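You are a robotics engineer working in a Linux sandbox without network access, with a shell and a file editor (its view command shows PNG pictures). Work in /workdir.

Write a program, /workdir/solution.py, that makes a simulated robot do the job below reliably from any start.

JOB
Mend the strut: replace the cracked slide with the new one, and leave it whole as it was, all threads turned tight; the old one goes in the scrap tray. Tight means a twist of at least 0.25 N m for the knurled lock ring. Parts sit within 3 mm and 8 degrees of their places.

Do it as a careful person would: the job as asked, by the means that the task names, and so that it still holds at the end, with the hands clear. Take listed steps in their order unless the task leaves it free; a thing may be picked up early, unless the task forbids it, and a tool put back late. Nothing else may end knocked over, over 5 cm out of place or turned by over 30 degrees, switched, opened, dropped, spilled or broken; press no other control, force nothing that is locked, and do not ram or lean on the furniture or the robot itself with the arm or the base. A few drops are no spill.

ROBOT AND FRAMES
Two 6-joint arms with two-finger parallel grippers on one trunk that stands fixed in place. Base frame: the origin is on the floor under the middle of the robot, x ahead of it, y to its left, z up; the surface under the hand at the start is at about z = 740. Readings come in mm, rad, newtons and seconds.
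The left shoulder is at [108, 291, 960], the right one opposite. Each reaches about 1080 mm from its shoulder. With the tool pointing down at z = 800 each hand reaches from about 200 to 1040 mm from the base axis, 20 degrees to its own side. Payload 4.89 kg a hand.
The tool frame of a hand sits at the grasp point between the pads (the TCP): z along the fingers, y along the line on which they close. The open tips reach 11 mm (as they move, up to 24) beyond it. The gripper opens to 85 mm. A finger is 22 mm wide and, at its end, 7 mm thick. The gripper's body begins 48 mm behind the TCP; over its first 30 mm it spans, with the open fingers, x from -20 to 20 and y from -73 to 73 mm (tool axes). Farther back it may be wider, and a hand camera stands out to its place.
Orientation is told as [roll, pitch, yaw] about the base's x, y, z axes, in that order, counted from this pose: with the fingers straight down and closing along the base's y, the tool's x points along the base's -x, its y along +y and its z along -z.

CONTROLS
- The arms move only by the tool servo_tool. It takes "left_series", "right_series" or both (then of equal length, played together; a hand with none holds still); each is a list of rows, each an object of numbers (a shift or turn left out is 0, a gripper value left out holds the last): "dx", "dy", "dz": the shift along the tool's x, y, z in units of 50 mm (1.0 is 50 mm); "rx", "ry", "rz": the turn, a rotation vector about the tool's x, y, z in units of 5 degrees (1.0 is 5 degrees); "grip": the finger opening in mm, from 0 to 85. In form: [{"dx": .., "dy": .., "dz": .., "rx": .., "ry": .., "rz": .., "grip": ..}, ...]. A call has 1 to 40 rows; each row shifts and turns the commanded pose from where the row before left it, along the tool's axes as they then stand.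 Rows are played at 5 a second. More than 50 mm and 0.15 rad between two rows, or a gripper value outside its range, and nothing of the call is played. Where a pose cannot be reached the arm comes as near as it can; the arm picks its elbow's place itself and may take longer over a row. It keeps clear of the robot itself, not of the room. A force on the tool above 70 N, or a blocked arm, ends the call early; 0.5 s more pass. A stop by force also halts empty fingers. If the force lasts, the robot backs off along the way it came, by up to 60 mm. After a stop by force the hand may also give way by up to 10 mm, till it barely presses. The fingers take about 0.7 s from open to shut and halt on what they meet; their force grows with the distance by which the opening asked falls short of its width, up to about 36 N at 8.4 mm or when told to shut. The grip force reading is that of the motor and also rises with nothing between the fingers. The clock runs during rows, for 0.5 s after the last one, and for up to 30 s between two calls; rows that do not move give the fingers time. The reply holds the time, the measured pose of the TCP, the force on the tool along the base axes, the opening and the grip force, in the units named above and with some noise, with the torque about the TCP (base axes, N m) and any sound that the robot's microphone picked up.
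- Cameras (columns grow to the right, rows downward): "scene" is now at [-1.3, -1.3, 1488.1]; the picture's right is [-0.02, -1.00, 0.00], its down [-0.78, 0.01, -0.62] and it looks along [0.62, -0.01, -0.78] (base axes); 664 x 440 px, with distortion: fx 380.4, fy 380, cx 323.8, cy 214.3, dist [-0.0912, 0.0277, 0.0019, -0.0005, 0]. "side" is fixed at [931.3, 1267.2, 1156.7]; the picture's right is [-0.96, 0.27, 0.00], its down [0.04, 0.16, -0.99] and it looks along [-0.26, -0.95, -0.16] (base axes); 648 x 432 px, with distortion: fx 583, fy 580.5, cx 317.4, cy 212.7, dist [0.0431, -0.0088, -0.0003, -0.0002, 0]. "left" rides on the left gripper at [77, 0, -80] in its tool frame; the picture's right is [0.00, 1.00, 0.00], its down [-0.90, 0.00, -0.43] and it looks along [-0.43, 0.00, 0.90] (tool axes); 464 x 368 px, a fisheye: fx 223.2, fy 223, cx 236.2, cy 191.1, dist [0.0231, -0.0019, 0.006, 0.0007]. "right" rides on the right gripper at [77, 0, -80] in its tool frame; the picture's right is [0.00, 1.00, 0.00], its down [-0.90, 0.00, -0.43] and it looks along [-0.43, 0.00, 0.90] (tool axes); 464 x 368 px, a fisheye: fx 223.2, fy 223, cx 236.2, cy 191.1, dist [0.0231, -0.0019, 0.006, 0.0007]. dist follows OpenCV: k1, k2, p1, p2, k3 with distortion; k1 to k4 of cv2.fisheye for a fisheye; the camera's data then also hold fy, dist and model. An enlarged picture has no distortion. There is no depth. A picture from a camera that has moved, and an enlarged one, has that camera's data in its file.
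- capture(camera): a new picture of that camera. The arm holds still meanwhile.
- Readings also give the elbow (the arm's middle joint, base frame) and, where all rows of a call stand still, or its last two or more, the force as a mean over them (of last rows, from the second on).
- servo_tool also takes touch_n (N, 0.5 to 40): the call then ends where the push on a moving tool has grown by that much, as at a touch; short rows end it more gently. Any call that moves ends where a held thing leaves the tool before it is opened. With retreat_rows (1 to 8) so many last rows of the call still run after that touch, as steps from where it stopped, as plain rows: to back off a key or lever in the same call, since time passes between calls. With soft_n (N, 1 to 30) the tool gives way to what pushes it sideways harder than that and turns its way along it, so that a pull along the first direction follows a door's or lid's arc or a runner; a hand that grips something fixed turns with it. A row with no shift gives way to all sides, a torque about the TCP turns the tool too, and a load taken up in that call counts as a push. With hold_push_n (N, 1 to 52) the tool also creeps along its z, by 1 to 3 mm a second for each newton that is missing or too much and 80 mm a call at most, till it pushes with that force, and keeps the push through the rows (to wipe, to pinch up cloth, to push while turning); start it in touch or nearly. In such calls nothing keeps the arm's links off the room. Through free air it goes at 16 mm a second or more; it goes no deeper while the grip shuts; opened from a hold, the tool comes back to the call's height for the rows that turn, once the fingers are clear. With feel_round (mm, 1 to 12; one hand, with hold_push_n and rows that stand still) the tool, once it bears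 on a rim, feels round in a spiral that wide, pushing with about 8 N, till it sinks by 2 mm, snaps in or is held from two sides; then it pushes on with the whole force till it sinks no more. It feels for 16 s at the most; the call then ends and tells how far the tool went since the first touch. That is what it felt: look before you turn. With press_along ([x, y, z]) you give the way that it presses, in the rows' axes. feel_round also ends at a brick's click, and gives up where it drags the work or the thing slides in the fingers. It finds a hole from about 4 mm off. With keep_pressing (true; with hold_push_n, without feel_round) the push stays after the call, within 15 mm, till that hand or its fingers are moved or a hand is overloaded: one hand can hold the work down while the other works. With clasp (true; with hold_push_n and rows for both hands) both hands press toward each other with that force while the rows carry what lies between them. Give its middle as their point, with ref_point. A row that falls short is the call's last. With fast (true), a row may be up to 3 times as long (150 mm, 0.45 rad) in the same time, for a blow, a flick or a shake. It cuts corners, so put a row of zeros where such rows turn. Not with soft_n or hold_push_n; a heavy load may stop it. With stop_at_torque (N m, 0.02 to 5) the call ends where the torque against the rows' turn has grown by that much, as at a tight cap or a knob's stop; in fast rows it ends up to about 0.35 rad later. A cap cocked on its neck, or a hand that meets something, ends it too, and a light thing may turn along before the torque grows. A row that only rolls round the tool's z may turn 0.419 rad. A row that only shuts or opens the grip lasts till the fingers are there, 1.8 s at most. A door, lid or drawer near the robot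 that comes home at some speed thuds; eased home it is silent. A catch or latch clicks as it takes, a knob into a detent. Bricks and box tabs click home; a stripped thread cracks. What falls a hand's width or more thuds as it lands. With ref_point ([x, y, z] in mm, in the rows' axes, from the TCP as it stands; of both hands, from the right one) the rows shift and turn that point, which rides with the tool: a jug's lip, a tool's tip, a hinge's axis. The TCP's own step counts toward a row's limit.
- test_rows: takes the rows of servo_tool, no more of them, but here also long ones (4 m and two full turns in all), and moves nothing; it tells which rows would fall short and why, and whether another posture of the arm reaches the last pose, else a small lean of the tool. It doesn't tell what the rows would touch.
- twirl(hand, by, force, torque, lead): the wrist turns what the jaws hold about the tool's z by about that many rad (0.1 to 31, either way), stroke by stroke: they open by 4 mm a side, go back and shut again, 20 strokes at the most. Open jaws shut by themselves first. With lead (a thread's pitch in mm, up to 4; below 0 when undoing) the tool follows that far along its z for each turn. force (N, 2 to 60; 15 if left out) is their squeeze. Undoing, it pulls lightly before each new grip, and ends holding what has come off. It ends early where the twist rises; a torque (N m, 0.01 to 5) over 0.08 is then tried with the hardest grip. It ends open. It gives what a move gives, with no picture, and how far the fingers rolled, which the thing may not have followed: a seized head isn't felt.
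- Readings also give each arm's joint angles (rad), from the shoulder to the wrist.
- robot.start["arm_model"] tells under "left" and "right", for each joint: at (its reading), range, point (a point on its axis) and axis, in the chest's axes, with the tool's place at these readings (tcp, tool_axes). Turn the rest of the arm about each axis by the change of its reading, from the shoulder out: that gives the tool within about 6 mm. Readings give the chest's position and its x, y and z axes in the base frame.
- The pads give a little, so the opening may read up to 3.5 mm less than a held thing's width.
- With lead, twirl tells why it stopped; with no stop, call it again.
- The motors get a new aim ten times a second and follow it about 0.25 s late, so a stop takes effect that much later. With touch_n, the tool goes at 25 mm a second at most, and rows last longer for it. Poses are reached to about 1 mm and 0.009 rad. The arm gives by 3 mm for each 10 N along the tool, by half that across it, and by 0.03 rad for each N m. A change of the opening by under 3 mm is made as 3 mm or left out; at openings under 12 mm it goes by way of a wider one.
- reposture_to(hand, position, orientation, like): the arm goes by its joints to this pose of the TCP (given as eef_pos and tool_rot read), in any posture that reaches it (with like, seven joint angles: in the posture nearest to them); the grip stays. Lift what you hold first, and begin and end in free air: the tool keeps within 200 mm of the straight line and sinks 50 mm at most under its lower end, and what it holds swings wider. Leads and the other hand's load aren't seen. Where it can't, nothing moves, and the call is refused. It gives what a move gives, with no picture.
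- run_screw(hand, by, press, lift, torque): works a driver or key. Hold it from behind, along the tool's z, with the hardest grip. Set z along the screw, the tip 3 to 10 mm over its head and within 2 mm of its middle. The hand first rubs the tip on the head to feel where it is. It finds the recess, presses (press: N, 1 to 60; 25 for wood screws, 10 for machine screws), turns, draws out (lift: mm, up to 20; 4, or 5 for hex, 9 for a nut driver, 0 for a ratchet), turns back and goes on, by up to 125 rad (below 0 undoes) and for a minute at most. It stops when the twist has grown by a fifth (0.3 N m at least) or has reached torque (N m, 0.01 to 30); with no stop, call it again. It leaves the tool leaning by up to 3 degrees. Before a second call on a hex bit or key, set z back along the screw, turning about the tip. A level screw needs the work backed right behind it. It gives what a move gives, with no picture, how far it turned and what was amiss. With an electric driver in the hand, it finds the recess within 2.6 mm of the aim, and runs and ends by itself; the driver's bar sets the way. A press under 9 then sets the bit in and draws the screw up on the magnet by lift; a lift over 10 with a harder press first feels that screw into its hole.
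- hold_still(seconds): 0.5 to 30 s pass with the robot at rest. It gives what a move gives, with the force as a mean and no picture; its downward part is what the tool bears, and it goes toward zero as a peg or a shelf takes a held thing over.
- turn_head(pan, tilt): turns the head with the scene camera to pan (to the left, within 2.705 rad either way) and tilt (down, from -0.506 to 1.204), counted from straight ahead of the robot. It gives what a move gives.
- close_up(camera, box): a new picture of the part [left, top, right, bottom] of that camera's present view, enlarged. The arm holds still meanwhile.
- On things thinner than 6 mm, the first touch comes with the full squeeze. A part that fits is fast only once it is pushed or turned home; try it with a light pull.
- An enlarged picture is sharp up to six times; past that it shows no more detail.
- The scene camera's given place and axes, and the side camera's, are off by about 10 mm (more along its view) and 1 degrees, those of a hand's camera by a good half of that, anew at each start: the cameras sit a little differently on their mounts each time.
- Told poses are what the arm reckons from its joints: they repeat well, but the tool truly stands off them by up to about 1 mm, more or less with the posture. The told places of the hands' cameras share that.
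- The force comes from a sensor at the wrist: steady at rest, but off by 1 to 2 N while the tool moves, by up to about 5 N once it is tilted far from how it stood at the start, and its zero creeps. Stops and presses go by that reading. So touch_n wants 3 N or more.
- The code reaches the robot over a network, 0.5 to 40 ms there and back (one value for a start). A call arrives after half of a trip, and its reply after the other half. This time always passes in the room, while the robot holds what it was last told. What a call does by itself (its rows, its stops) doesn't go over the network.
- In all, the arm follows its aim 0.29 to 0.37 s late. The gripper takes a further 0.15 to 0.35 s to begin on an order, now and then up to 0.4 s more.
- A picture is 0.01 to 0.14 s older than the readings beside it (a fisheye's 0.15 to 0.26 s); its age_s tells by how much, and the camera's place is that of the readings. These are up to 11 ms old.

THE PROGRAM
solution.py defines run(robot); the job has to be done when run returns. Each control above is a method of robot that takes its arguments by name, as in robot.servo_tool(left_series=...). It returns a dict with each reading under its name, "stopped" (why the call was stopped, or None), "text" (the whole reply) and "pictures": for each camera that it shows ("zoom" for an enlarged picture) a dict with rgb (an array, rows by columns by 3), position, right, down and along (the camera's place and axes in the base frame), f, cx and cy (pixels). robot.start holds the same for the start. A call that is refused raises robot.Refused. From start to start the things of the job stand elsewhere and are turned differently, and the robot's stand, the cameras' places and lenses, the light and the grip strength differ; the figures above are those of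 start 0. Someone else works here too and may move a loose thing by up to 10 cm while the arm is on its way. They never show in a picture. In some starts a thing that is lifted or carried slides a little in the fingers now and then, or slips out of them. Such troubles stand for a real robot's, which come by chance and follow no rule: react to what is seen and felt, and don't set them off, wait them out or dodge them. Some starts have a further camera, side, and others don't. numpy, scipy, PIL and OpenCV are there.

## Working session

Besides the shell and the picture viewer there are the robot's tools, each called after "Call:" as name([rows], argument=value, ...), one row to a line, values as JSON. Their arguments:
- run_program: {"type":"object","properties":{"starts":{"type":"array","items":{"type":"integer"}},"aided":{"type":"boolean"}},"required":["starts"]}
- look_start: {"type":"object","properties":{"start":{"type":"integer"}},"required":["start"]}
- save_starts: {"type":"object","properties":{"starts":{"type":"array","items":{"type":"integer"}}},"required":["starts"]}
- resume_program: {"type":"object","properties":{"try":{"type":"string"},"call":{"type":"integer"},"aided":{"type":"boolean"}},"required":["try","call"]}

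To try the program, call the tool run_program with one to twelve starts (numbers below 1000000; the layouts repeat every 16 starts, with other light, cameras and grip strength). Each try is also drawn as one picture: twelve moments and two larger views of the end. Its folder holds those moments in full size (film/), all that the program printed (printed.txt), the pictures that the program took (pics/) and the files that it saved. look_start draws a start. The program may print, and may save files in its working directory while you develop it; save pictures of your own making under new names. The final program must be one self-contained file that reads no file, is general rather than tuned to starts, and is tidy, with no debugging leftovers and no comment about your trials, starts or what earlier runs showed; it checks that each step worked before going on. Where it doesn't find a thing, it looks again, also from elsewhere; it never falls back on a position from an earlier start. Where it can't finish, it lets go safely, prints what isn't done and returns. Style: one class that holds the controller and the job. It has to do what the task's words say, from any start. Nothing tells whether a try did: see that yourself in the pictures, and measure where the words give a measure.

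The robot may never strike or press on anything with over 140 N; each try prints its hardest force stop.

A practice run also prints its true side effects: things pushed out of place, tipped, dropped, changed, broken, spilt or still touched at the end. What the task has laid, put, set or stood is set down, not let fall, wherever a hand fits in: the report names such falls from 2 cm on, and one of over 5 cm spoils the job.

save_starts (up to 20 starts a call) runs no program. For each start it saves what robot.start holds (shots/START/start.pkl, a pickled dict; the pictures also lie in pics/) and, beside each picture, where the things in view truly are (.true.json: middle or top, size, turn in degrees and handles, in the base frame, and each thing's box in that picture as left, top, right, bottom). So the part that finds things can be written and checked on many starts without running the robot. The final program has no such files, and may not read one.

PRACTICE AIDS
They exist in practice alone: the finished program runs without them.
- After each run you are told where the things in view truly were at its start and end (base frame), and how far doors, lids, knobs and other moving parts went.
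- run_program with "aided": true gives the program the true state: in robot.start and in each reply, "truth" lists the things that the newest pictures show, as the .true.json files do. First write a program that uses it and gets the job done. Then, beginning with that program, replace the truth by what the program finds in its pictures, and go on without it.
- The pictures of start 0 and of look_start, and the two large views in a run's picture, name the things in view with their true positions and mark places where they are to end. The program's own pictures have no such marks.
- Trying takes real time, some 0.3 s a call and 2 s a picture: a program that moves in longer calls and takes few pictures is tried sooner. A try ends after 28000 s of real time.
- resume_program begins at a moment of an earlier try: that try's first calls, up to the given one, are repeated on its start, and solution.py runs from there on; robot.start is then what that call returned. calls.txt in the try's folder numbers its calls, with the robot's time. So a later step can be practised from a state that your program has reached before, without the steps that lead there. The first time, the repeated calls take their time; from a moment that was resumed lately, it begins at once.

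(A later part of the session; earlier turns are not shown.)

```bash
cd /workdir && cat src/f_parts*
```

```text
    # ------------------------------------------------------------ finding parts

    def middle(self, name):
        return apply(self.poses[name], PARTS[name].middle)

    def on_post(self, name):
        offset = apply(inv(self.strut), self.poses[name][:3, 3])
        return name not in ("tube", "pin") and norm(offset[:2]) < 4 and offset[2] > 45

    def on_strut(self, name):
        return name in self.poses and (self.on_post(name) or norm((self.poses[name] - self.seat(name))[:3, 3]) < 24)

    def match(self, name, views, guesses, shifts, anchor, axes, spread, slack=1.5):
        """The best (score, pose) of a part near the shifted guesses. spread counts along the axes, at the anchor."""
        body, others = SHAPES[name], self.things(name)
        colour = None if name == "tube" else PARTS[name].colour
        if self.held not in (None, name):
            others.append((SHAPES[self.held], self.tool() @ self.hold))
        rough, fine = [], []
        for guess in guesses:
            scores = edge_scores(views, body, guess, others, shifts, slack, colour)
            rough.append((scores.max(), frame(shifts[scores.argmax()]) @ guess))
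        for _, pose in sorted(rough, key=lambda item: -item[0])[:3]:
            pivot = (frame(yaw=yaw_of(pose)) if axes is None else axes).copy()
            pivot[:3, 3] = apply(pose, anchor)
            pose, _ = refine(views, body, pose, others, spread, pivot, slack)
            fine.append((edge_scores(views, body, pose, others, STILL, 0.4, colour)[0], pose))
        return best(fine)

    def match_on_post(self, name, views, pose, yaws, rises):
        """The best (score, pose) of a part on the post: so much higher than the pose, or right on its seat."""
        spread = np.array([0.3, 0.3, 2, 0.004, 0.004, 0 if name in ROUND else 0.1])
        guesses = [pose @ frame(yaw=yaw) for yaw in ([0] if name in ROUND else yaws)]
        score, pose = self.match(name, views, guesses, np.outer(rises, UP), (0, 0, 0), None, spread, 1)
        rise = (pose - self.seat(name))[2, 3]
        if abs(rise) < 3.5:
            spread[2] = 0.2
            seated = self.match(name, views, [frame(-rise * UP) @ pose], STILL, (0, 0, 0), None, spread, 1)
            return best([seated, (score - 0.08, pose)])
        return score * (rise > 0), pose

    def match_seated(self, name, views):
        """The (score, pose) of the tube or the pin within the play that it has in its place."""
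        guesses = [self.seat(name), self.seat(name) @ (SAG if name == "pin" else PERCH)]
        return self.match(name, views, guesses, STILL, (0, 0, 0), None, [0.6, 0.6, 0.4, 0.02, 0.005, 0.01], 1)

    def match_loose(self, name, views, pose, yaws, reach, tilt=0.015):
        """The best (score, pose) of a part that lies within that reach of the pose, turned by one of the yaws."""
        middle, yaws = PARTS[name].middle, [0] if name in ROUND and pose[2, 2] > 0.9 else yaws
        guesses = [turned(pose, apply(pose, middle), UP, yaw) for yaw in yaws]
        shifts = plane_grid((0, 0, 0), reach, max(1.5, reach / 10)).reshape(-1, 3)
        spread = [3, 3, 40 * tilt, tilt, tilt, 0 if len(guesses) == 1 and name in ROUND else 0.1]
        score, pose = self.match(name, views, guesses, shifts, middle, None, spread, max(1.5, reach / 12))
        score *= 0.5 if lowest(SHAPES[name], pose) < self.strut[2, 3] - 3.5 else 1
        if name == "new slide" and abs(pose[2, 2]) > 0.9:
            return score, which_way_up(views, pose, self.things(name, "stand", "tray"))
        raised = pose[2, 3] > self.strut[2, 3] + 40
        if name != "tube" or raised and score > SURE:
            return score, pose
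        shifts = box((-1.5, 0, 1.5), np.arange(-20, 20.5), range(-8, 21, 2) if raised else [0])
        spread = [2, 2, 0.5 + raised, 0.1, 0.005 + 0.05 * raised, 0.03]
        return best([(score - 0.05, pose), self.match_roll(views, pose, shifts, spread)])

    def match_roll(self, views, pose, shifts, spread):
        """The best (score, pose) of the tube, however it has rolled. The shifts count along it, across it and up."""
        guesses = [pose @ frame(roll=roll) for roll in range(-90, 90, 8)]
        guesses = [guess if guess[2, 2] > 0 else guess @ frame(roll=180) for guess in guesses]
        return self.match("tube", views, guesses, apply(frame(yaw=yaw_of(pose)), shifts), (20, 0, 0), None, spread, 0.8)

    def sight(self, name, views):
        """Measures a part where it is thought to be. Returns whether it was there, up to the last picture."""
        pose, step = self.poses[name], 400 / PARTS[name].size
        if self.on_post(name):
            pose = frame(self.at(0, 0, 0) * [1, 1, 0] + UP * pose[2, 3], yaw_of(pose))
            score, pose = self.match_on_post(name, views, pose, np.arange(-4, 5) * step, np.arange(-6, 6.5))
        else:
            score, pose = self.match_loose(name, views, pose, np.arange(-3, 4) * step, 12)
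            if self.on_strut(name):
                score, pose = best([self.match_seated(name, views), (score - 0.06, pose)])
        last = edge_scores(views[-1:], SHAPES[name], pose, self.things(name), STILL, 0.4)[0]
        there = score > FOUND and last > 0.6 * score
        if there:
            self.poses[name] = pose
        return there

    def close_look(self, name):
        focus, size = close_range(name)
        return self.zoom(apply(self.poses[name], focus), size + 15)

    def close_views(self, point, size, turns=(0, -90, 90, 180)):
        """Two enlarged pictures of a place, from different sides."""
        views = []
        for turn in turns:
            view = self.look_at(point, 130 + 0.7 * size, self.heading() + turn, size) if len(views) < 2 else None
            views += [view] if view else []
        return views

    def hunt(self, name, near, views=()):
        """Finds a part, first in the views. One that looks the same when turned is taken to have turned the least."""
        before, match = self.poses.pop(name, self.seat(name)), (FOUND + 0.05, None)
        for other in chain(self.search_mat(name, views, near, []), self.search(name, near)):
            match = best([match, other])
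            if match[0] > SURE:
                break
        if match[1] is None:
            raise RuntimeError(f"the {name} can't be found")
        alike = [match[1] @ frame(yaw=yaw) for yaw in range(0, 360, SYMMETRY.get(name, 360))]
        self.poses[name] = max(alike, key=lambda pose: pose[:3, 0] @ before[:3, 0])

    def search(self, name, near):
        """Yields (score, pose) of what may be the part: round a place, on the strut, and all over the mat."""
        tried = []
        if norm((near - self.seat(name)[:3, 3])[:2]) < 60:
            yield from self.search_seat(name)
        for spots in ([near], [self.at(u, 30, 0) for u in (-200, 100, 400)]):
            views = [self.look_at(np.r_[spot[:2], BENCH], 400, self.heading() + turn)
                     for spot, turn in product(spots, (0, -90))]
            yield from self.search_mat(name, [view for view in views if view], near, tried)
        yield from self.search_seat(name)

    def search_seat(self, name):
        """Yields the best (score, pose) of the part in or over its place on the strut, if it can be there."""
        seat, part = self.seat(name), PARTS[name]
        if all(self.on_strut(other) for other in self.below(name)):
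            views = self.close_views(apply(seat, part.middle) + 10 * UP, part.size + 40)
            if name in LENGTHWISE:
                score, pose = best(self.match_loose(name, views, frame(rise * UP) @ seat, [0], 20, 0.05)
                                   for rise in (0, 8, 16))
                yield best([self.match_seated(name, views), (score - 0.06, pose)])
            else:
                yield self.match_on_post(name, views, seat, range(0, 360, 6), np.arange(-2, 30))

    def blobs(self, name, views, near):
        """Poses of the unexplained patches on the bench that may be the part, the likeliest first."""
        part, grid = PARTS[name], apply(self.strut, plane_grid((0, 0, 12), MAP, CELL))
        known = [(UPRIGHTS, self.strut), *self.things("stand", "tray")]
        board = within(SHAPES["stand"], self.strut, grid, 6)
        ground, wood, colour = (colour_at(views, kind, grid, known) for kind in ("ground", "wood", part.colour))
        strange, colour, found = seen_mean(1 - np.maximum(ground, board * wood)), seen_mean(colour), []
        for doubt, mask in enumerate([strange > 0.6, strange > 0.3, colour > 0.5]):
            for rim in patches(mask * self.bench):
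                (col, row), sides, angle = cv2.minAreaRect(rim)
                if CELL * min(sides) > 7 and 0.22 < CELL * max(sides) / part.size < 1.15:
                    yaw = self.heading() - angle + 90 * (sides[0] > sides[1])
                    pose = frame(grid[round(row), round(col)] - 12 * UP, yaw)
                    share = colour[cv2.fillPoly(np.zeros_like(self.bench), [rim], 1) > 0].mean()
                    found.append((min(share, 0.3) - doubt / 10 - norm((pose[:3, 3] - near)[:2]) / 1000, pose))
        return [pose for _, pose in sorted(found, key=lambda item: -item[0])]

    def bars(self, views, centre, reach, cell, yaws, ends):
        """Poses of the pale bars on the bench that may be the tube with its ends so high, the likeliest first."""
        known, found = self.things("stand", "tray"), []
        for low, high in ends:
            lean = frame(UP * (low + high) / 2, pitch=np.degrees(np.arcsin((high - low) / 200)))
            pattern = [(colour, apply(lean, [*spots.mean(0), 0])[2], spots * [lean[0, 0], 1]) for colour, spots in BAR]
            far = reach if high == 12 else min(reach, 120)
            found += [(score, pose @ lean) for score, pose in
                      sweep(views, pattern, np.r_[centre[:2], BENCH], far, yaws, cell, 1 + far // 100, known)
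                      if self.on_map(self.bench, apply(pose, box((-80, 80), [0], [0])))]
        return [pose for score, pose in sorted(found, key=lambda item: -item[0]) if score > 0.45]

    def search_mat(self, name, views, near, tried):
        """Looks closely at up to four untried spots in the views, and yields the part's (score, pose) at each."""
        if not views:
            return
        spots = (self.bars(views, self.at(110, 0, 0), 450, 4, range(0, 360, 3), [(12, 12), (12, 68), (80, 80)])
                 if name == "tube" else self.blobs(name, views, near))
        for spot in islice((spot for spot in spots if all(norm(spot[:3, 3] - other) > 20 for other in tried)), 4):
            tried.append(spot[:3, 3])
            yield self.match_bar(spot) if name == "tube" else self.match_lying(name, spot)

    def match_bar(self, spot):
        """The best (score, pose) of the tube near the spot, from two sides that tell how high its ends are."""
        turns = sorted((90, -90), key=lambda turn: (inv(self.strut) @ spot @ frame(yaw=turn))[1, 0])
        looks = (self.look_at(spot[:3, 3], 300, yaw_of(spot) + turn, 300, pitch)
                 for turn, pitch in product(turns, (-25, 20)))
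        views, matches = list(islice(filter(None, looks), 2)), [(0, None)]
        yaws = (yaw_of(spot) + np.add.outer((0, 180), np.arange(-10, 11, 2))).ravel()
        for ends in ([(12, 12)], [*product((12, 24), range(24, 90, 10))], [*product((40, 54, 68, 90), (68, 80, 90))]):
            for bar in self.bars(views, spot[:3, 3], 44, 2, yaws, ends)[:1] if views else ():
                matches += [self.match_tube(views, bar @ frame(yaw=yaw) @ frame((-94, 0, 0)), 21) for yaw in (0, 180)]
        return best(matches)

    def match_tube(self, views, pose, reach):
        """The best (score, pose) of the tube near the pose, shifted along itself by up to that reach."""
        middle = PARTS["tube"].middle
        guesses = [turned(pose, apply(pose, middle), UP, yaw) for yaw in (-3, -1.5, 0, 1.5, 3)]
        shifts = box(np.arange(-reach, reach + 1, 1.5), np.arange(-9, 10, 1.5), (-4, 0, 4))
        score, pose = self.match("tube", views, guesses, apply(frame(yaw=yaw_of(pose)), shifts), middle, None,
                                 [3, 3, 2, 0.04, 0.04, 0.1])
        shifts = box((-3, -1.5, 0, 1.5, 3), np.arange(-6, 6.5), (-2, 0, 2))
        return best([(score - 0.05, pose), self.match_roll(views, pose, shifts, [2, 2, 1, 0.1, 0.02, 0.03])])

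    def match_lying(self, name, spot):
        """The best (score, pose) of a part that lies near the spot in any way."""
        part, spot = PARTS[name], frame(self.floor_at(spot[:3, 3]) * UP) @ spot
        views, yaws = self.close_views(spot[:3, 3] + 15 * UP, part.size + 50), np.arange(0, 180, 600 / part.size)
        matches = [self.match_loose(name, views, spot @ frame(yaw=yaw) @ resting(name, rest), yaws, 21, 0.04)
                   for rest in part.rests for yaw in (0, 180)]
        return max(matches, key=lambda match: match[0] + 0.04 * match[1][2, 2])

    def floor_at(self, point):
        """How high above the mat a thing rests there."""
        return max(SHAPES[name].solids[0].corners[:, 2].max() * within(SHAPES[name], self.poses[name], point)
                   for name in ("stand", "tray") if name in self.poses)

    def below(self, name):
        """The parts that have to be on the strut before this one."""
        slide = "old slide" if self.on_strut("old slide") else "new slide"
        return [] if "slide" in name else [slide, *STACK[1:STACK.index(name)]]

    def look_in_hand(self):
        """Measures how the part sits between the fingers. Returns the picture."""
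        name, tool = self.held, self.tool()
        pose, anchor = tool @ self.hold, apply(inv(self.hold), (0, 0, 15))
        focus, size = close_range(name)
        views = [self.zoom(apply(pose, focus), size)]
        axes, rolls, spread = tool.copy(), [0], np.array([0.6, 0.4, 0.4, 0.004, 0.008, 0.006])
        if name in LENGTHWISE:
            along = pose[:3, LENGTHWISE[name]]
            axes[:3, :3] = Rotation.align_vectors([along, tool[:3, 1]], np.eye(3)[:2])[0].as_matrix()
            anchor = anchor * np.eye(3)[LENGTHWISE[name]]
            rolls, spread[3:5] = range(-18, 19, 6), (0.06, 0.02)
        pinched = apply(pose, anchor)
        guesses = [turned(pose, pinched, axes[:3, 0], roll) for roll in rolls]
        kept, pose = self.match(name, views, guesses, STILL, anchor, axes, spread, 1)
        guesses = [turned(pose, pinched, tool[:3, 1], pitch) for pitch in range(-30, 31, 5)]
        shifts = box(np.arange(-18, 19, 1.5), [0], np.arange(-27, 22, 1.5)) @ tool[:3, :3].T
        slid, other = self.match(name, views, guesses, shifts, anchor, axes, np.maximum(spread, [3, 0, 3, 0, 0.1, 0]))
        if max(kept, slid) < FOUND:
            raise RuntimeError(f"the {name} is not seen where it should be in the hand")
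        hold = inv(tool) @ (other if slid > kept + (0.04 if name == "tube" else 0.07) else pose)
        if name == "pin":
            hold = hold @ frame(pitch=np.degrees(untwist(inv(hold) @ self.hold)[4]))
        elif name != "tube":
            hold[1, 3] -= apply(hold, anchor)[1]
        self.hold = hold
        return views

    # ------------------------------------------------------------ taking and setting down

    def approachable(self, name, tool, width):
        return (lowest(gripper(round(width)), tool) > self.strut[2, 3] + 0.3
                and all(self.clear(frame(rise * UP) @ tool, width + GAPE, 0.5, [name]) for rise in (0, 20, 40, HOVER)))

    def ranked(self, options, *poses):
        """The grasps that come from above at all these poses, those that suit them best first."""
        def cost(item):
            k, grasp = item
            return (k / len(options) + sum(np.hypot(lean / 40, slant / 10) for lean, slant in tilts[k])
                    + max(tilts[k][-1][0] - LEAN, 0) / 40 + sum(grasp is other for other in self.blocked))

        tilts = [[(angle_between(tool[:3, 2], -UP), abs(angle_between(tool[:3, 1], UP) - 90))
                  for tool in (pose @ grasp.pose for pose in poses)] for grasp in options]
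        usable = [(k, grasp) for k, grasp in enumerate(options) if all(lean < LEAN + 27 for lean, _ in tilts[k])]
        return [grasp for _, grasp in sorted(usable, key=cost)]

    def grasp_for(self, name, *poses):
        """A grasp for fitting the part that suits it at all these poses; or None."""
        for grasp in self.ranked(PARTS[name].fitting, poses[-1]):
            if all(self.approachable(name, pose @ grasp.pose, grasp.width) for pose in poses):
                return grasp
        return None

    def fitting_poses(self, name):
        """The poses that decide in which grasp a part can be fitted."""
        before = [entry(self.seat("new slide"), -8, 0, skew) for skew in (SKEW, -SKEW) if name == "tube"]
        return [*before, self.seat(name)]

    def free_spots(self, name, rest):
        """Yields poses on the bare mat from which the part and all others can be taken again, the handiest first."""
        def cost(option):
            place, yaw = option
            return norm(place - spot) + abs(yaw) / 2.5 + 2 * max(place[1] - 160, 0)

        lying, spot = resting(name, rest), np.r_[PARTS[name].spot, 0]
        obstacles = [(body, pose, 16) for body, pose in self.things(name)]
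        for other in MENDED:
            if other != name and other in self.poses and not self.on_strut(other):
                if grasp := self.grasp_for(other, self.poses[other], *self.fitting_poses(other)):
                    obstacles.append((gripper(round(grasp.width + GAPE)), self.poses[other] @ grasp.pose, 8))
        for place, yaw in sorted(product(plane_grid(spot, 440, 20).reshape(-1, 3), around(45)), key=cost):
            pose = self.strut @ frame(place, yaw) @ lying
            points = dots(SHAPES[name], pose, 60)
            if (self.on_map(self.room, points) >= 20
                    and all(gap(points, body, where) > margin for body, where, margin in obstacles)
                    and (rest != PARTS[name].rests[0] or self.grasp_for(name, pose))):
                yield pose

    def take(self, name, grasp):
        """Takes the part and lifts it clear. Returns False if a last look shows that the grasp won't do."""
        part, planned = PARTS[name], self.poses[name]
        hover = frame(HOVER * UP) @ planned @ grasp.pose
        self.grip(min(grasp.width + GAPE, 85))
        self.travel(self.beside(hover))
        views = [self.close_look(name)]
        self.travel(hover)
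        views.append(self.close_look(name))
        if not self.sight(name, views):
            self.hunt(name, apply(planned, part.middle))
        change = untwist(inv(planned) @ self.poses[name])
        tool = self.poses[name] @ grasp.pose
        if norm(change[:3]) > 8 or norm(change[3:]) > 0.45:
            return False
        if not self.approachable(name, tool, grasp.width):
            self.blocked.append(grasp)
            return False
        self.force_zero = self.read("ft_force")
        self.go(frame(35 * UP) @ tool, 15, rest=0)
        if self.ease(tool, 6, 5) > 2:
            self.blocked.append(grasp)
            raise RuntimeError(f"something is in the way at the {name}")
        self.play([])
        self.hold = inv(self.tool()) @ self.poses[name]
        self.grip(0)
        if not -4 < self.width() - grasp.width < 2.5:
            raise RuntimeError(f"the fingers have missed the {name}")
        self.held, self.held_width = name, self.width()
        self.hold[1, 3] -= (self.hold @ grasp.pose)[1, 3]
        if self.on_strut(name):
            self.draw_off(name)
        else:
            self.shift(40 * UP, 10, rest=1)
        self.check_grip()
        return True

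    def beside(self, tool):
        options = [frame(rise * UP) @ tool @ frame((0, y, 0)) for rise in (15, 60) for y in (-60, 60)]
        return next((pose for pose in options if self.clear(pose, self.width(), 12)), tool)

    def stage(self, tool):
        """Where a part that the hand holds over the post gets down to the mat by the shortest way; or None."""
        height = lowest(SHAPES[self.held], tool @ self.hold) - self.strut[2, 3]
        for reach, bearing in product((65, 85, 105), BEARINGS) if height > 120 else ():
            aside = (self.strut @ frame(yaw=bearing))[:3, 0] * reach
            column = [frame(aside - drop * UP) @ tool for drop in np.linspace(height - 42, 0, 8)]
            if all(self.clear(pose, self.width(), 7, load=(SHAPES[self.held], self.hold)) for pose in column):
                return column[0]
        return None

    def bring(self, pose):
        """Carries the held part to a pose, keeping it low, and looks how it sits in the hand. Returns the picture."""
        goal = pose @ inv(self.hold)
        stages = [self.stage(self.aim), self.stage(goal)] if norm((goal - self.aim)[:2, 3]) > 80 else []
        for stop in [*[stage for stage in stages if stage is not None], goal]:
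            self.travel(stop)
            self.check_grip()
        views = self.look_in_hand()
        self.force_zero = self.read("ft_force")
        return views

    def lower(self, pose, force=3):
        """Lowers the held part till it rests. Returns how far above the pose that is."""
        tool = pose @ inv(self.hold)
        if self.ease(frame(6 * UP) @ tool, 2 * force, 5) < 2:
            self.ease(frame(-4 * UP) @ tool, force, 1)
        return self.tool()[2, 3] - tool[2, 3]

    def release(self):
        """Lets go of the part and draws back. The tube first comes to rest between the barely opened fingers."""
        if self.held:
            self.poses[self.held] = self.tool() @ self.hold
        name, self.held, width = self.held, None, self.width()
        if name == "tube":
            self.play([], grip=width + 4, rest=5)
        self.grip(min(width + GAPE, 85))
        self.shift(HOVER * UP, 15)

    def set_down(self, goals):
        """Sets the held part down at the first of the poses that suits the hand and proves to be free."""
        name, taken = self.held, []

        def tool_for(goal):
            tool = placing(name, goal, self.hold, self.width())
            return tool if self.approachable(name, tool, self.width()) else None

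        for goal in goals:
            if len(taken) == 4:
                break
            for slack in (3, 8):
                if any(norm((goal - other)[:3, 3]) < 50 for other in taken) or tool_for(goal) is None:
                    break
                self.bring(frame(35 * UP) @ tool_for(goal) @ self.hold)
                tool = tool_for(goal)
                if tool is not None:
                    self.go(frame(30 * UP) @ tool, 10, rest=1)
                    if self.lower(tool @ self.hold) < slack:
                        self.release()
                        if name != "tube":
                            self.poses[name] = goal
                        return
                    self.go(frame(40 * UP) @ tool, 10)
            else:
                taken.append(goal)
        raise RuntimeError(f"there is no place to set the {name} down")

    def park(self):
        self.set_down(self.free_spots(self.held, PARTS[self.held].rests[0]))

    def stroke(self, name, tips, by, opening=0):
        """Draws the fingertips along: pinching the part, or shut and pressing on it.

        They start from the first of the poses that has room. Returns False if none has.
        """
        swept = np.vstack([dots(SHAPES[name], frame(by * share + 2 * UP) @ self.poses[name]) for share in (0.5, 1)])
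        if any(gap(swept, *thing) < 0 for thing in self.things(name)):
            return False
        for tool in (tip @ DOWN @ frame((0, 0, -finger_reach(opening))) for tip in tips):
            if all(self.clear(frame(shift) @ tool, opening, 1.5, [name]) for shift in (0 * UP, 30 * UP, by / 2, by)):
                self.grip(opening)
                self.travel(frame(20 * UP) @ tool)
                self.force_zero = self.read("ft_force")
                if opening:
                    self.ease(tool, 3, 1.5)
                    self.grip(0)
                    self.shift(by, 1.2)
                    self.grip(opening)
                else:
                    press = {"hold_push_n": 6, "press_along": (-tool[2, :3]).tolist()}
                    self.ease(frame(-8 * UP) @ tool, 3, 1.5)
                    self.play([], rest=3, **press)
                    self.shift(by, 1.2, **press)
                self.shift(30 * UP, 3)
                self.grip(50)
                return True
        return False

    def roll_tube(self, way):
        """Rolls the tube a little to its left (1) or right (-1). Returns False if there is no room."""
        pose = self.poses["tube"]
        across = frame(yaw=yaw_of(pose))[:3, 1] * 13 * way
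        tips = [frame(apply(pose, (x, 0, 0)) + radius * UP - across / 3, yaw_of(pose) + yaw)
                for x, radius in ((70, 11), (33, 13.8), (110, 11)) for yaw in (90, -90, 0, 180)]
        if not self.stroke("tube", tips, across):
            return False
        self.poses["tube"] = frame(across / 2) @ pose @ frame(roll=-30 * way)
        self.review(["tube"])
        return True

    def drag(self, name):
        """Draws a standing part by its bore or its fork to where the fingers get at it, or at least nearer.

        Returns False if it can't.
        """
        pose = self.poses[name]
        top = apply(pose, SHAPES[name].solids[0].corners[:, 2].max() * UP)
        outward = np.degrees(np.arctan2(*(top - self.shoulder())[1::-1]))
        leans = [frame(yaw=outward + yaw, pitch=-lean)
                 for lean in range(24, 55, 3) for yaw in around(5) if abs(yaw) <= 60]
        bore = [frame(top) @ lean @ frame((-3, 0, 0)) for lean in leans]
        fork = [frame(apply(pose, (36, 0, 20))) @ lean for lean in leans
                if "slide" in name and angle_between(lean[:3, 1], -pose[:3, 1]) < 38]
        ways = [frame(yaw=outward + turn)[:3, 0] * -far for far in (60, 25) for turn in (0, 25, -25, 50, -50, 75, -75)]
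        for by in sorted(ways, key=lambda by: not any(self.loose_grasps(name, frame(by) @ pose))):
            if self.stroke(name, fork, by, 54) or self.stroke(name, bore, by):
                self.poses[name] = frame(by) @ pose
                self.review([name])
                return True
        return False

    def loose_grasps(self, name, pose, *later):
        """Yields the grasps in which the fingers get at a part, those that also suit the later poses first."""
        for grasp in self.ranked(PARTS[name].loose, pose, *later):
            tool = pose @ grasp.pose
            if (self.approachable(name, tool, grasp.width)
                    and gap(dots(SHAPES[name], pose), gripper(round(grasp.width + GAPE)), tool) > 2):
                yield grasp

    def move(self, name, rests=()):
        """Takes a part in any grasp and sets it down on a free spot, in these rests or else as upright as may be.

        Returns False if the fingers can't get at it.
        """
        part, pose = PARTS[name], self.poses[name]
        present = np.argmax([resting(name, rest)[2, :3] @ pose[2, :3] for rest in part.rests])
        for rest in rests or part.rests[:present + 1]:
            spots = list(islice(self.free_spots(name, rest), 80))
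            for grasp in self.loose_grasps(name, pose, *[resting(name, rest)] * (name != "tube")):
                tools = (placing(name, spot, inv(grasp.pose), grasp.width) for spot in spots)
                if any(self.approachable(name, tool, grasp.width) for tool in tools):
                    if self.take(name, grasp):
                        self.set_down(spots)
                    return True
        return False

    def rearrange(self, name):
        """Does something about a part that lies awkwardly: rolls it, moves it or a neighbour, or drags it."""
        pose = self.poses[name]
        rolls = name == "tube" and self.middle(name)[2] < self.strut[2, 3] + 17
        if rolls and abs(pose[2, 1]) > 0.4 and self.roll_tube(np.sign(pose[2, 1] * pose[2, 2])) or self.move(name):
            return
        if rolls and (self.roll_tube(1) or self.roll_tube(-1)):
            return
        gaps = {other: gap(dots(SHAPES[name], pose), SHAPES[other], self.poses[other])
                for other in PARTS if other in self.poses and other != name and not self.on_strut(other)}
        if any(self.move(other) for other in sorted(gaps, key=gaps.get) if gaps[other] < 30):
            return
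        if name in (*LENGTHWISE, "cap") or self.on_strut(name) or abs(pose[2, 2]) < 0.9 or not self.drag(name):
            self.review([name])
            raise RuntimeError(f"the {name} lies where the fingers can't take it")
```

```bash
cd /workdir && cat src/a_geometry.py src/d_motion.py
```

```text
"""Mend the strut: swap the cracked slide for the new one and put the strut together again.

Lengths are in mm, poses are 4 x 4 matrices. The strut's frame has its origin on the bench under
the post, x along the brace tube and z up; the pin's knob is on its +y side.
"""
from collections import Counter, namedtuple
from contextlib import suppress
from functools import lru_cache
from itertools import chain, groupby, islice, product

import cv2
import numpy as np
from numpy.linalg import inv, norm
from scipy.spatial import ConvexHull, cKDTree
from scipy.spatial.transform import Rotation

Shape = namedtuple("Shape", "points tangents faces sharp solids tree")
Solid = namedtuple("Solid", "corners planes centre radius")
Part = namedtuple("Part", "colour middle size spot rests fitting loose")
Grasp = namedtuple("Grasp", "pose width")

UP = np.array([0.0, 0.0, 1.0])
STILL = np.zeros((1, 3))  # a list of shifts that moves nothing


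# ---------------------------------------------------------------- geometry

def frame(shift=(0, 0, 0), yaw=0, pitch=0, roll=0):
    pose = np.eye(4)
    pose[:3, :3] = Rotation.from_euler("xyz", [roll, pitch, yaw], degrees=True).as_matrix()
    pose[:3, 3] = shift
    return pose


def twist(step):
    """The pose of a shift step[:3] with a rotation vector step[3:]."""
    pose = np.eye(4)
    pose[:3, :3] = Rotation.from_rotvec(step[3:]).as_matrix()
    pose[:3, 3] = step[:3]
    return pose


def untwist(pose):
    return np.r_[pose[:3, 3], Rotation.from_matrix(pose[:3, :3]).as_rotvec()]


def apply(pose, points):
    return np.asarray(points, float) @ pose[:3, :3].T + pose[:3, 3]


def yaw_of(pose):
    return np.degrees(np.arctan2(pose[1, 0], pose[0, 0]))


def turned(pose, point, axis, degrees):
    """The pose turned about an axis through a point."""
    return frame(point) @ twist(np.r_[0, 0, 0, np.radians(degrees) * axis]) @ frame(-point) @ pose


def angle_between(a, b):
    return np.degrees(np.arctan2(norm(np.cross(a, b)), a @ b))


def best(matches):
    """The (score, pose) with the highest score."""
    return max(matches, key=lambda match: match[0])


def box(xs, ys, zs):
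    return np.array(list(product(xs, ys, zs)), float)


def lathe(profile, axis=2, at=(0, 0, 0), sides=40):
    """Corners of a convex body of revolution; the profile lists (radius, place along the axis)."""
    angles = (np.arange(sides) + 0.5) * 2 * np.pi / sides
    rings = [np.c_[r * np.cos(angles), r * np.sin(angles), np.full(sides, h)] for r, h in profile]
    return np.roll(np.vstack(rings), axis + 1, axis=1) + at


def rod(radius, low, high, **where):
    return lathe([(radius, low), (radius, high)], **where)


def shape(*bodies, spacing=1.0, most=400):
    """A union of convex bodies, with points sampled along all their edges, at most so many on each."""
    points, tangents, faces, solids = [], [], [], []
    for corners in bodies:
        hull = ConvexHull(corners)
        normals = hull.equations[:, :3]
        for i, (simplex, neighbours) in enumerate(zip(hull.simplices, hull.neighbors)):
            for k, j in enumerate(neighbours):
                if j > i and normals[i] @ normals[j] < 0.9999:
                    a, b = corners[np.delete(simplex, k)]
                    count = min(max(1, round(norm(b - a) / spacing)), most)
                    points.append(a + np.outer((np.arange(count) + 0.5) / count, b - a))
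                    tangents += [(b - a) / norm(b - a)] * count
                    faces += [normals[[i, j]]] * count
        centre = corners.mean(0)
        solids.append(Solid(corners, np.unique(hull.equations.round(5), axis=0), centre,
                            norm(corners - centre, axis=1).max()))
    points, faces = np.vstack(points), np.array(faces)
    sharp = (faces[:, 0] * faces[:, 1]).sum(1) < 0.8
    return Shape(points, np.array(tangents), faces, sharp, solids, cKDTree(points))


def hidden(points, eye, things):
    """Which points the (shape, pose) things hide from the eye."""
    mask = np.zeros(len(points), bool)
    for body, pose in things:
        back = inv(pose)
        start = apply(back, points)
        rays = apply(back, eye) - start
        reach = norm(rays, axis=1)
        rays /= reach[:, None]
        for solid in body.solids:
            near = np.flatnonzero(~mask & (norm(np.cross(solid.centre - start, rays), axis=1) < solid.radius))
            slope = rays[near] @ solid.planes[:, :3].T
            height = start[near] @ solid.planes[:, :3].T + solid.planes[:, 3] + 0.02
            cut = -height / np.where(np.abs(slope) < 1e-9, 1e-9, slope)
            enter = np.where(slope < 0, cut, 0).max(1, initial=0)
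            leave = np.minimum(np.where(slope >= 0, cut, np.inf).min(1, initial=np.inf), reach[near])
            mask[near] = leave > enter
    return mask


class Mender:
    """Drives one arm through the job."""

    def __init__(self, robot):
        self.robot = robot
        self.reading = robot.start
        self.hand = "left"
        self.aim = self.tool()
        self.settled = 1
        self.mount = np.eye(4)
        self.lens = None
        self.gain = None
        self.strut = None
        self.poses = {}
        self.held = None
        self.hold = np.eye(4)
        self.held_width = 0
        self.fast = set()
        self.threaded = True
        self.doubted = set()
        self.blocked = []
        self.force_zero = np.zeros(3)
        self.room = None
        self.bench = None

    # ------------------------------------------------------------ readings

    def read(self, name):
        return np.array(self.reading[f"{self.hand}_{name}"], float)

    def tool(self):
        pose = frame(self.read("eef_pos"), *np.degrees(self.read("tool_rot"))[::-1])
        return pose @ DOWN

    def width(self):
        return float(self.read("gripper_width"))

    def use(self, hand):
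        self.hand, self.settled = hand, 1
        self.aim = self.tool()

    # ------------------------------------------------------------ planning

    def side(self):
        return 1 if self.hand == "left" else -1

    def shoulder(self):
        return np.array(self.reading["chest position"]) + [60, self.side() * 420, 0]

    def posture(self, tool):
        return posture(tool, self.shoulder(), self.side())

    def things(self, *left_out):
        return [(SHAPES[name], pose) for name, pose in self.poses.items() if name not in (self.held, *left_out)]

    def clear(self, tool, width, margin, left_out=(), load=None, edge=FAR_EDGE):
        """Whether the arm reaches the pose, with the hand and its load (shape, pose in the hand) clear of all else."""
        arm = self.posture(tool)
        if arm is None or abs(arm[0]) > 2.98 or (arm[1][:, 2] - arm[1][:, 3]).min() < BENCH + 6:
            return False
        hand = gripper(round(width))
        points = np.vstack([dots(hand, tool), *([dots(load[0], tool @ load[1], 200)] if load else [])])
        if points[:, 2].min() < self.strut[2, 3] + min(margin, 10):
            return False
        if (apply(inv(self.strut), arm[1][:, :3])[:, 1] - arm[1][:, 3]).min() < edge:
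            return False
        for body, pose in self.things(*left_out):
            wide = 6 if body is SHAPES["leaflet"] else 0
            if (ball_gap(arm[1], body, pose) < margin + wide or gap(points, body, pose) < margin + wide
                    or gap(dots(body, pose), hand, tool) < margin):
                return False
        return True

    def way(self, start, goal, step=35, turn=0.12):
        """Poses along a straight way; the hand turns the way round that its last joint allows."""
        ends = []
        for tool in (start, goal):
            lean, spin = lean_and_spin(tool)
            arm = self.posture(tool)
            swing = np.arctan2(*(tool[:3, 3] - self.shoulder())[1::-1])
            near = swing - (arm[0] if arm else 0)
            ends.append(np.r_[tool[:3, 3], lean, near + (spin - near + np.pi) % (2 * np.pi) - np.pi])
        change = ends[1] - ends[0]
        count = int(max(norm(change[:3]) / step, norm(change[3:]) / turn)) + 1
        return [twist(p[:6]) @ frame(yaw=np.degrees(p[6])) @ DOWN for p in np.linspace(*ends, count + 1)[1:]]

    def route(self, goal):
        """Up, across and down again, as low as the things on the way allow; None if there is no such way."""
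        load = (SHAPES[self.held], self.hold) if self.held else None

        def free(start, end, margin):
            return all(self.clear(pose, self.width(), margin(pose[:3, 3]), load=load, edge=-np.inf)
                       for pose in self.way(start, end, 20))

        def across(place):
            return min(20 if load else 12, 0.3 * norm(place - self.aim[:3, 3]) - 3, 0.3 * norm(place - goal[:3, 3]) + 1)

        if not self.clear(goal, self.width(), 1, load=load):
            return None
        step, extras = goal[2, 3] - self.aim[2, 3], (0, 30, 60, 100, 150, 210, 280)
        level = [(max(step, 0) + extra, max(-step, 0) + extra) for extra in extras]
        for rises in level + sorted(product(extras, extras), key=sum):
            first, second = (frame(rise * UP) @ pose for rise, pose in zip(rises, (self.aim, goal)))
            legs = [(self.aim, first, lambda _: -3), (first, second, across), (second, goal, lambda _: 1)]
            legs = [leg for leg in legs if norm(untwist(inv(leg[0]) @ leg[1])) > 1e-3]
            if all(free(*leg) for leg in legs):
                return [pose for start, end, _ in legs for pose in self.way(start, end)]
        return None

    # ------------------------------------------------------------ moving

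    def play(self, poses, grip=None, rest=2, **options):
        """Leads the hand through the poses. Returns why it was stopped, or None."""
        poses = [*poses, *[poses[-1] if poses else self.aim] * rest]
        for first in range(0, len(poses), 40):
            batch = poses[first:first + 40]
            rows = [servo_row(before, pose, grip) for before, pose in zip([self.aim, *batch], batch)]
            self.reading = self.robot.servo_tool(**{self.hand + "_series": rows}, **options)
            self.aim = batch[-1]
            stopped = self.follow_aim("hold_push_n" in options)
            if "snap" in self.reading["text"]:
                self.fast.add("cap")
            if self.held and "left the tool" in str(stopped):
                raise RuntimeError(f"the {self.held} has left the fingers")
            if stopped:
                return stopped
        return None

    def follow_aim(self, crept):
        """Keeps track of the commanded pose, which the rows count from."""
        tool = self.tool()
        force = tool[:3, :3].T @ self.force()
        loaded = norm(force) > 6
        if loaded:
            tool = tool @ frame(-force * [0.15, 0.15, 0.3])
        error = untwist(inv(self.aim) @ tool)
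        stopped = self.reading["stopped"]
        if not stopped and not crept and (norm(error[:3]) > 5 or norm(error[3:]) > 0.06):
            stopped = "fell short"
        if stopped or crept:
            self.aim, self.settled = tool, 1
        elif not loaded:
            self.settled = min(self.settled + 1, 5)
            self.aim = self.aim @ twist(error / self.settled)
        return stopped

    def go(self, goal, step=35, turn=0.12, **options):
        return self.play(self.way(self.aim, goal, step, turn), **options)

    def spin(self, goal, step, **options):
        """Turns the hand about its own axis in steps of that many rad, and then settles at the goal."""
        way = self.way(self.aim, goal, turn=step)
        angles = np.cumsum([untwist(inv(a) @ b)[5] for a, b in zip([self.aim, *way], way)])
        return self.play([*[self.aim @ frame(yaw=np.degrees(angle)) for angle in angles], goal], rest=1, **options)

    def shift(self, by, step=35, **options):
        return self.go(frame(by) @ self.aim, step, **options)

    def grip(self, width):
        return self.play([], grip=width, rest=1)

    def travel(self, goal):
        poses = self.route(goal)
        stopped = "there is no free way" if poses is None else self.play(poses)
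        if stopped:
            raise RuntimeError(stopped)

    def force(self):
        return self.read("ft_force") - self.force_zero

    def ease(self, goal, force, step):
        """Goes straight to the goal until the hand meets that force. Returns by how much it is short of the goal."""
        way = goal[:3, 3] - self.aim[:3, 3]
        if self.go(goal, step, touch_n=force, rest=1):
            self.play([])
            self.check_grip()
        return (goal - self.tool())[:3, 3] @ way / max(norm(way), 1e-6)

    def eased_off(self, goal, way):
        """The goal, shifted across the way by as much as the hand is being pushed aside."""
        force, way = self.force(), way / norm(way)
        return frame(np.clip(0.15 * (force - way * (force @ way)), -1.5, 1.5)) @ goal

    def feed(self, by, forces, step, slack):
        """Shifts the hand with these forces in turn, yielding sideways. Returns whether it arrived, within slack."""
        goal = frame(by) @ self.aim
        for force in forces:
            if self.ease(goal, force, step) < slack:
                return True
            goal = self.eased_off(goal, by)
        return False

    def check_grip(self):
        if self.held and self.width() < self.held_width - 5:
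            raise RuntimeError(f"the {self.held} has left the fingers")

    # ------------------------------------------------------------ looking

    def view(self, picture):
        pose = camera_pose(picture) @ self.mount
        hand = [(gripper(round(self.width())), self.tool())]
        if self.gain is None:
            self.gain = balance(picture["rgb"])
        return dict(picture, pose=pose, hand=hand, gain=self.gain, edges=edge_maps(picture["rgb"]))

    def glance(self):
        picture = self.robot.capture(camera=self.hand)["pictures"][self.hand]
        self.lens = dict(picture, pose=inv(self.tool()) @ camera_pose(picture))
        return self.view(picture)

    def eye(self, tool):
        return tool @ self.lens["pose"] @ self.mount

    def zoom(self, point, size):
        """An enlarged picture of about size mm round a point."""
        seen = apply(inv(self.eye(self.tool())), point)
        half = np.clip(self.lens["f"] * np.arctan2(size / 2, norm(seen)), 32, 150)
        limit = np.array(self.lens["rgb"].shape[1::-1])
        middle = np.clip(project(self.lens, seen), half, limit - half)
        corners = np.r_[middle - half, middle + half].astype(int).tolist()
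        return self.view(self.robot.close_up(camera=self.hand, box=corners)["pictures"]["zoom"])

    def viewpoint(self, point, distance, yaw, pitch=0, roll=0):
        """The tool's pose that has the point before its camera, in the clear part of the picture."""
        tool = frame(yaw=yaw, pitch=pitch, roll=roll) @ DOWN
        tool[:3, 3] = point - apply(self.eye(tool), distance * np.array([0, -0.2, 0.98]))
        return tool

    def look_at(self, point, distance, yaw, size=None, pitch=0):
        """A picture of the point from above, leaning toward the robot if it has to; None if the arm can't get there."""
        tool = self.viewpoint(point, distance, yaw, pitch)
        x, y = (point - self.shoulder())[:2]
        for lean in (0, 12, 24, 36):
            poses = self.route(turned(tool, point, np.array([y, -x, 0]) / np.hypot(x, y), lean))
            if poses is not None and not self.play(poses):
                return self.zoom(point, size) if size else self.glance()
        return None
```

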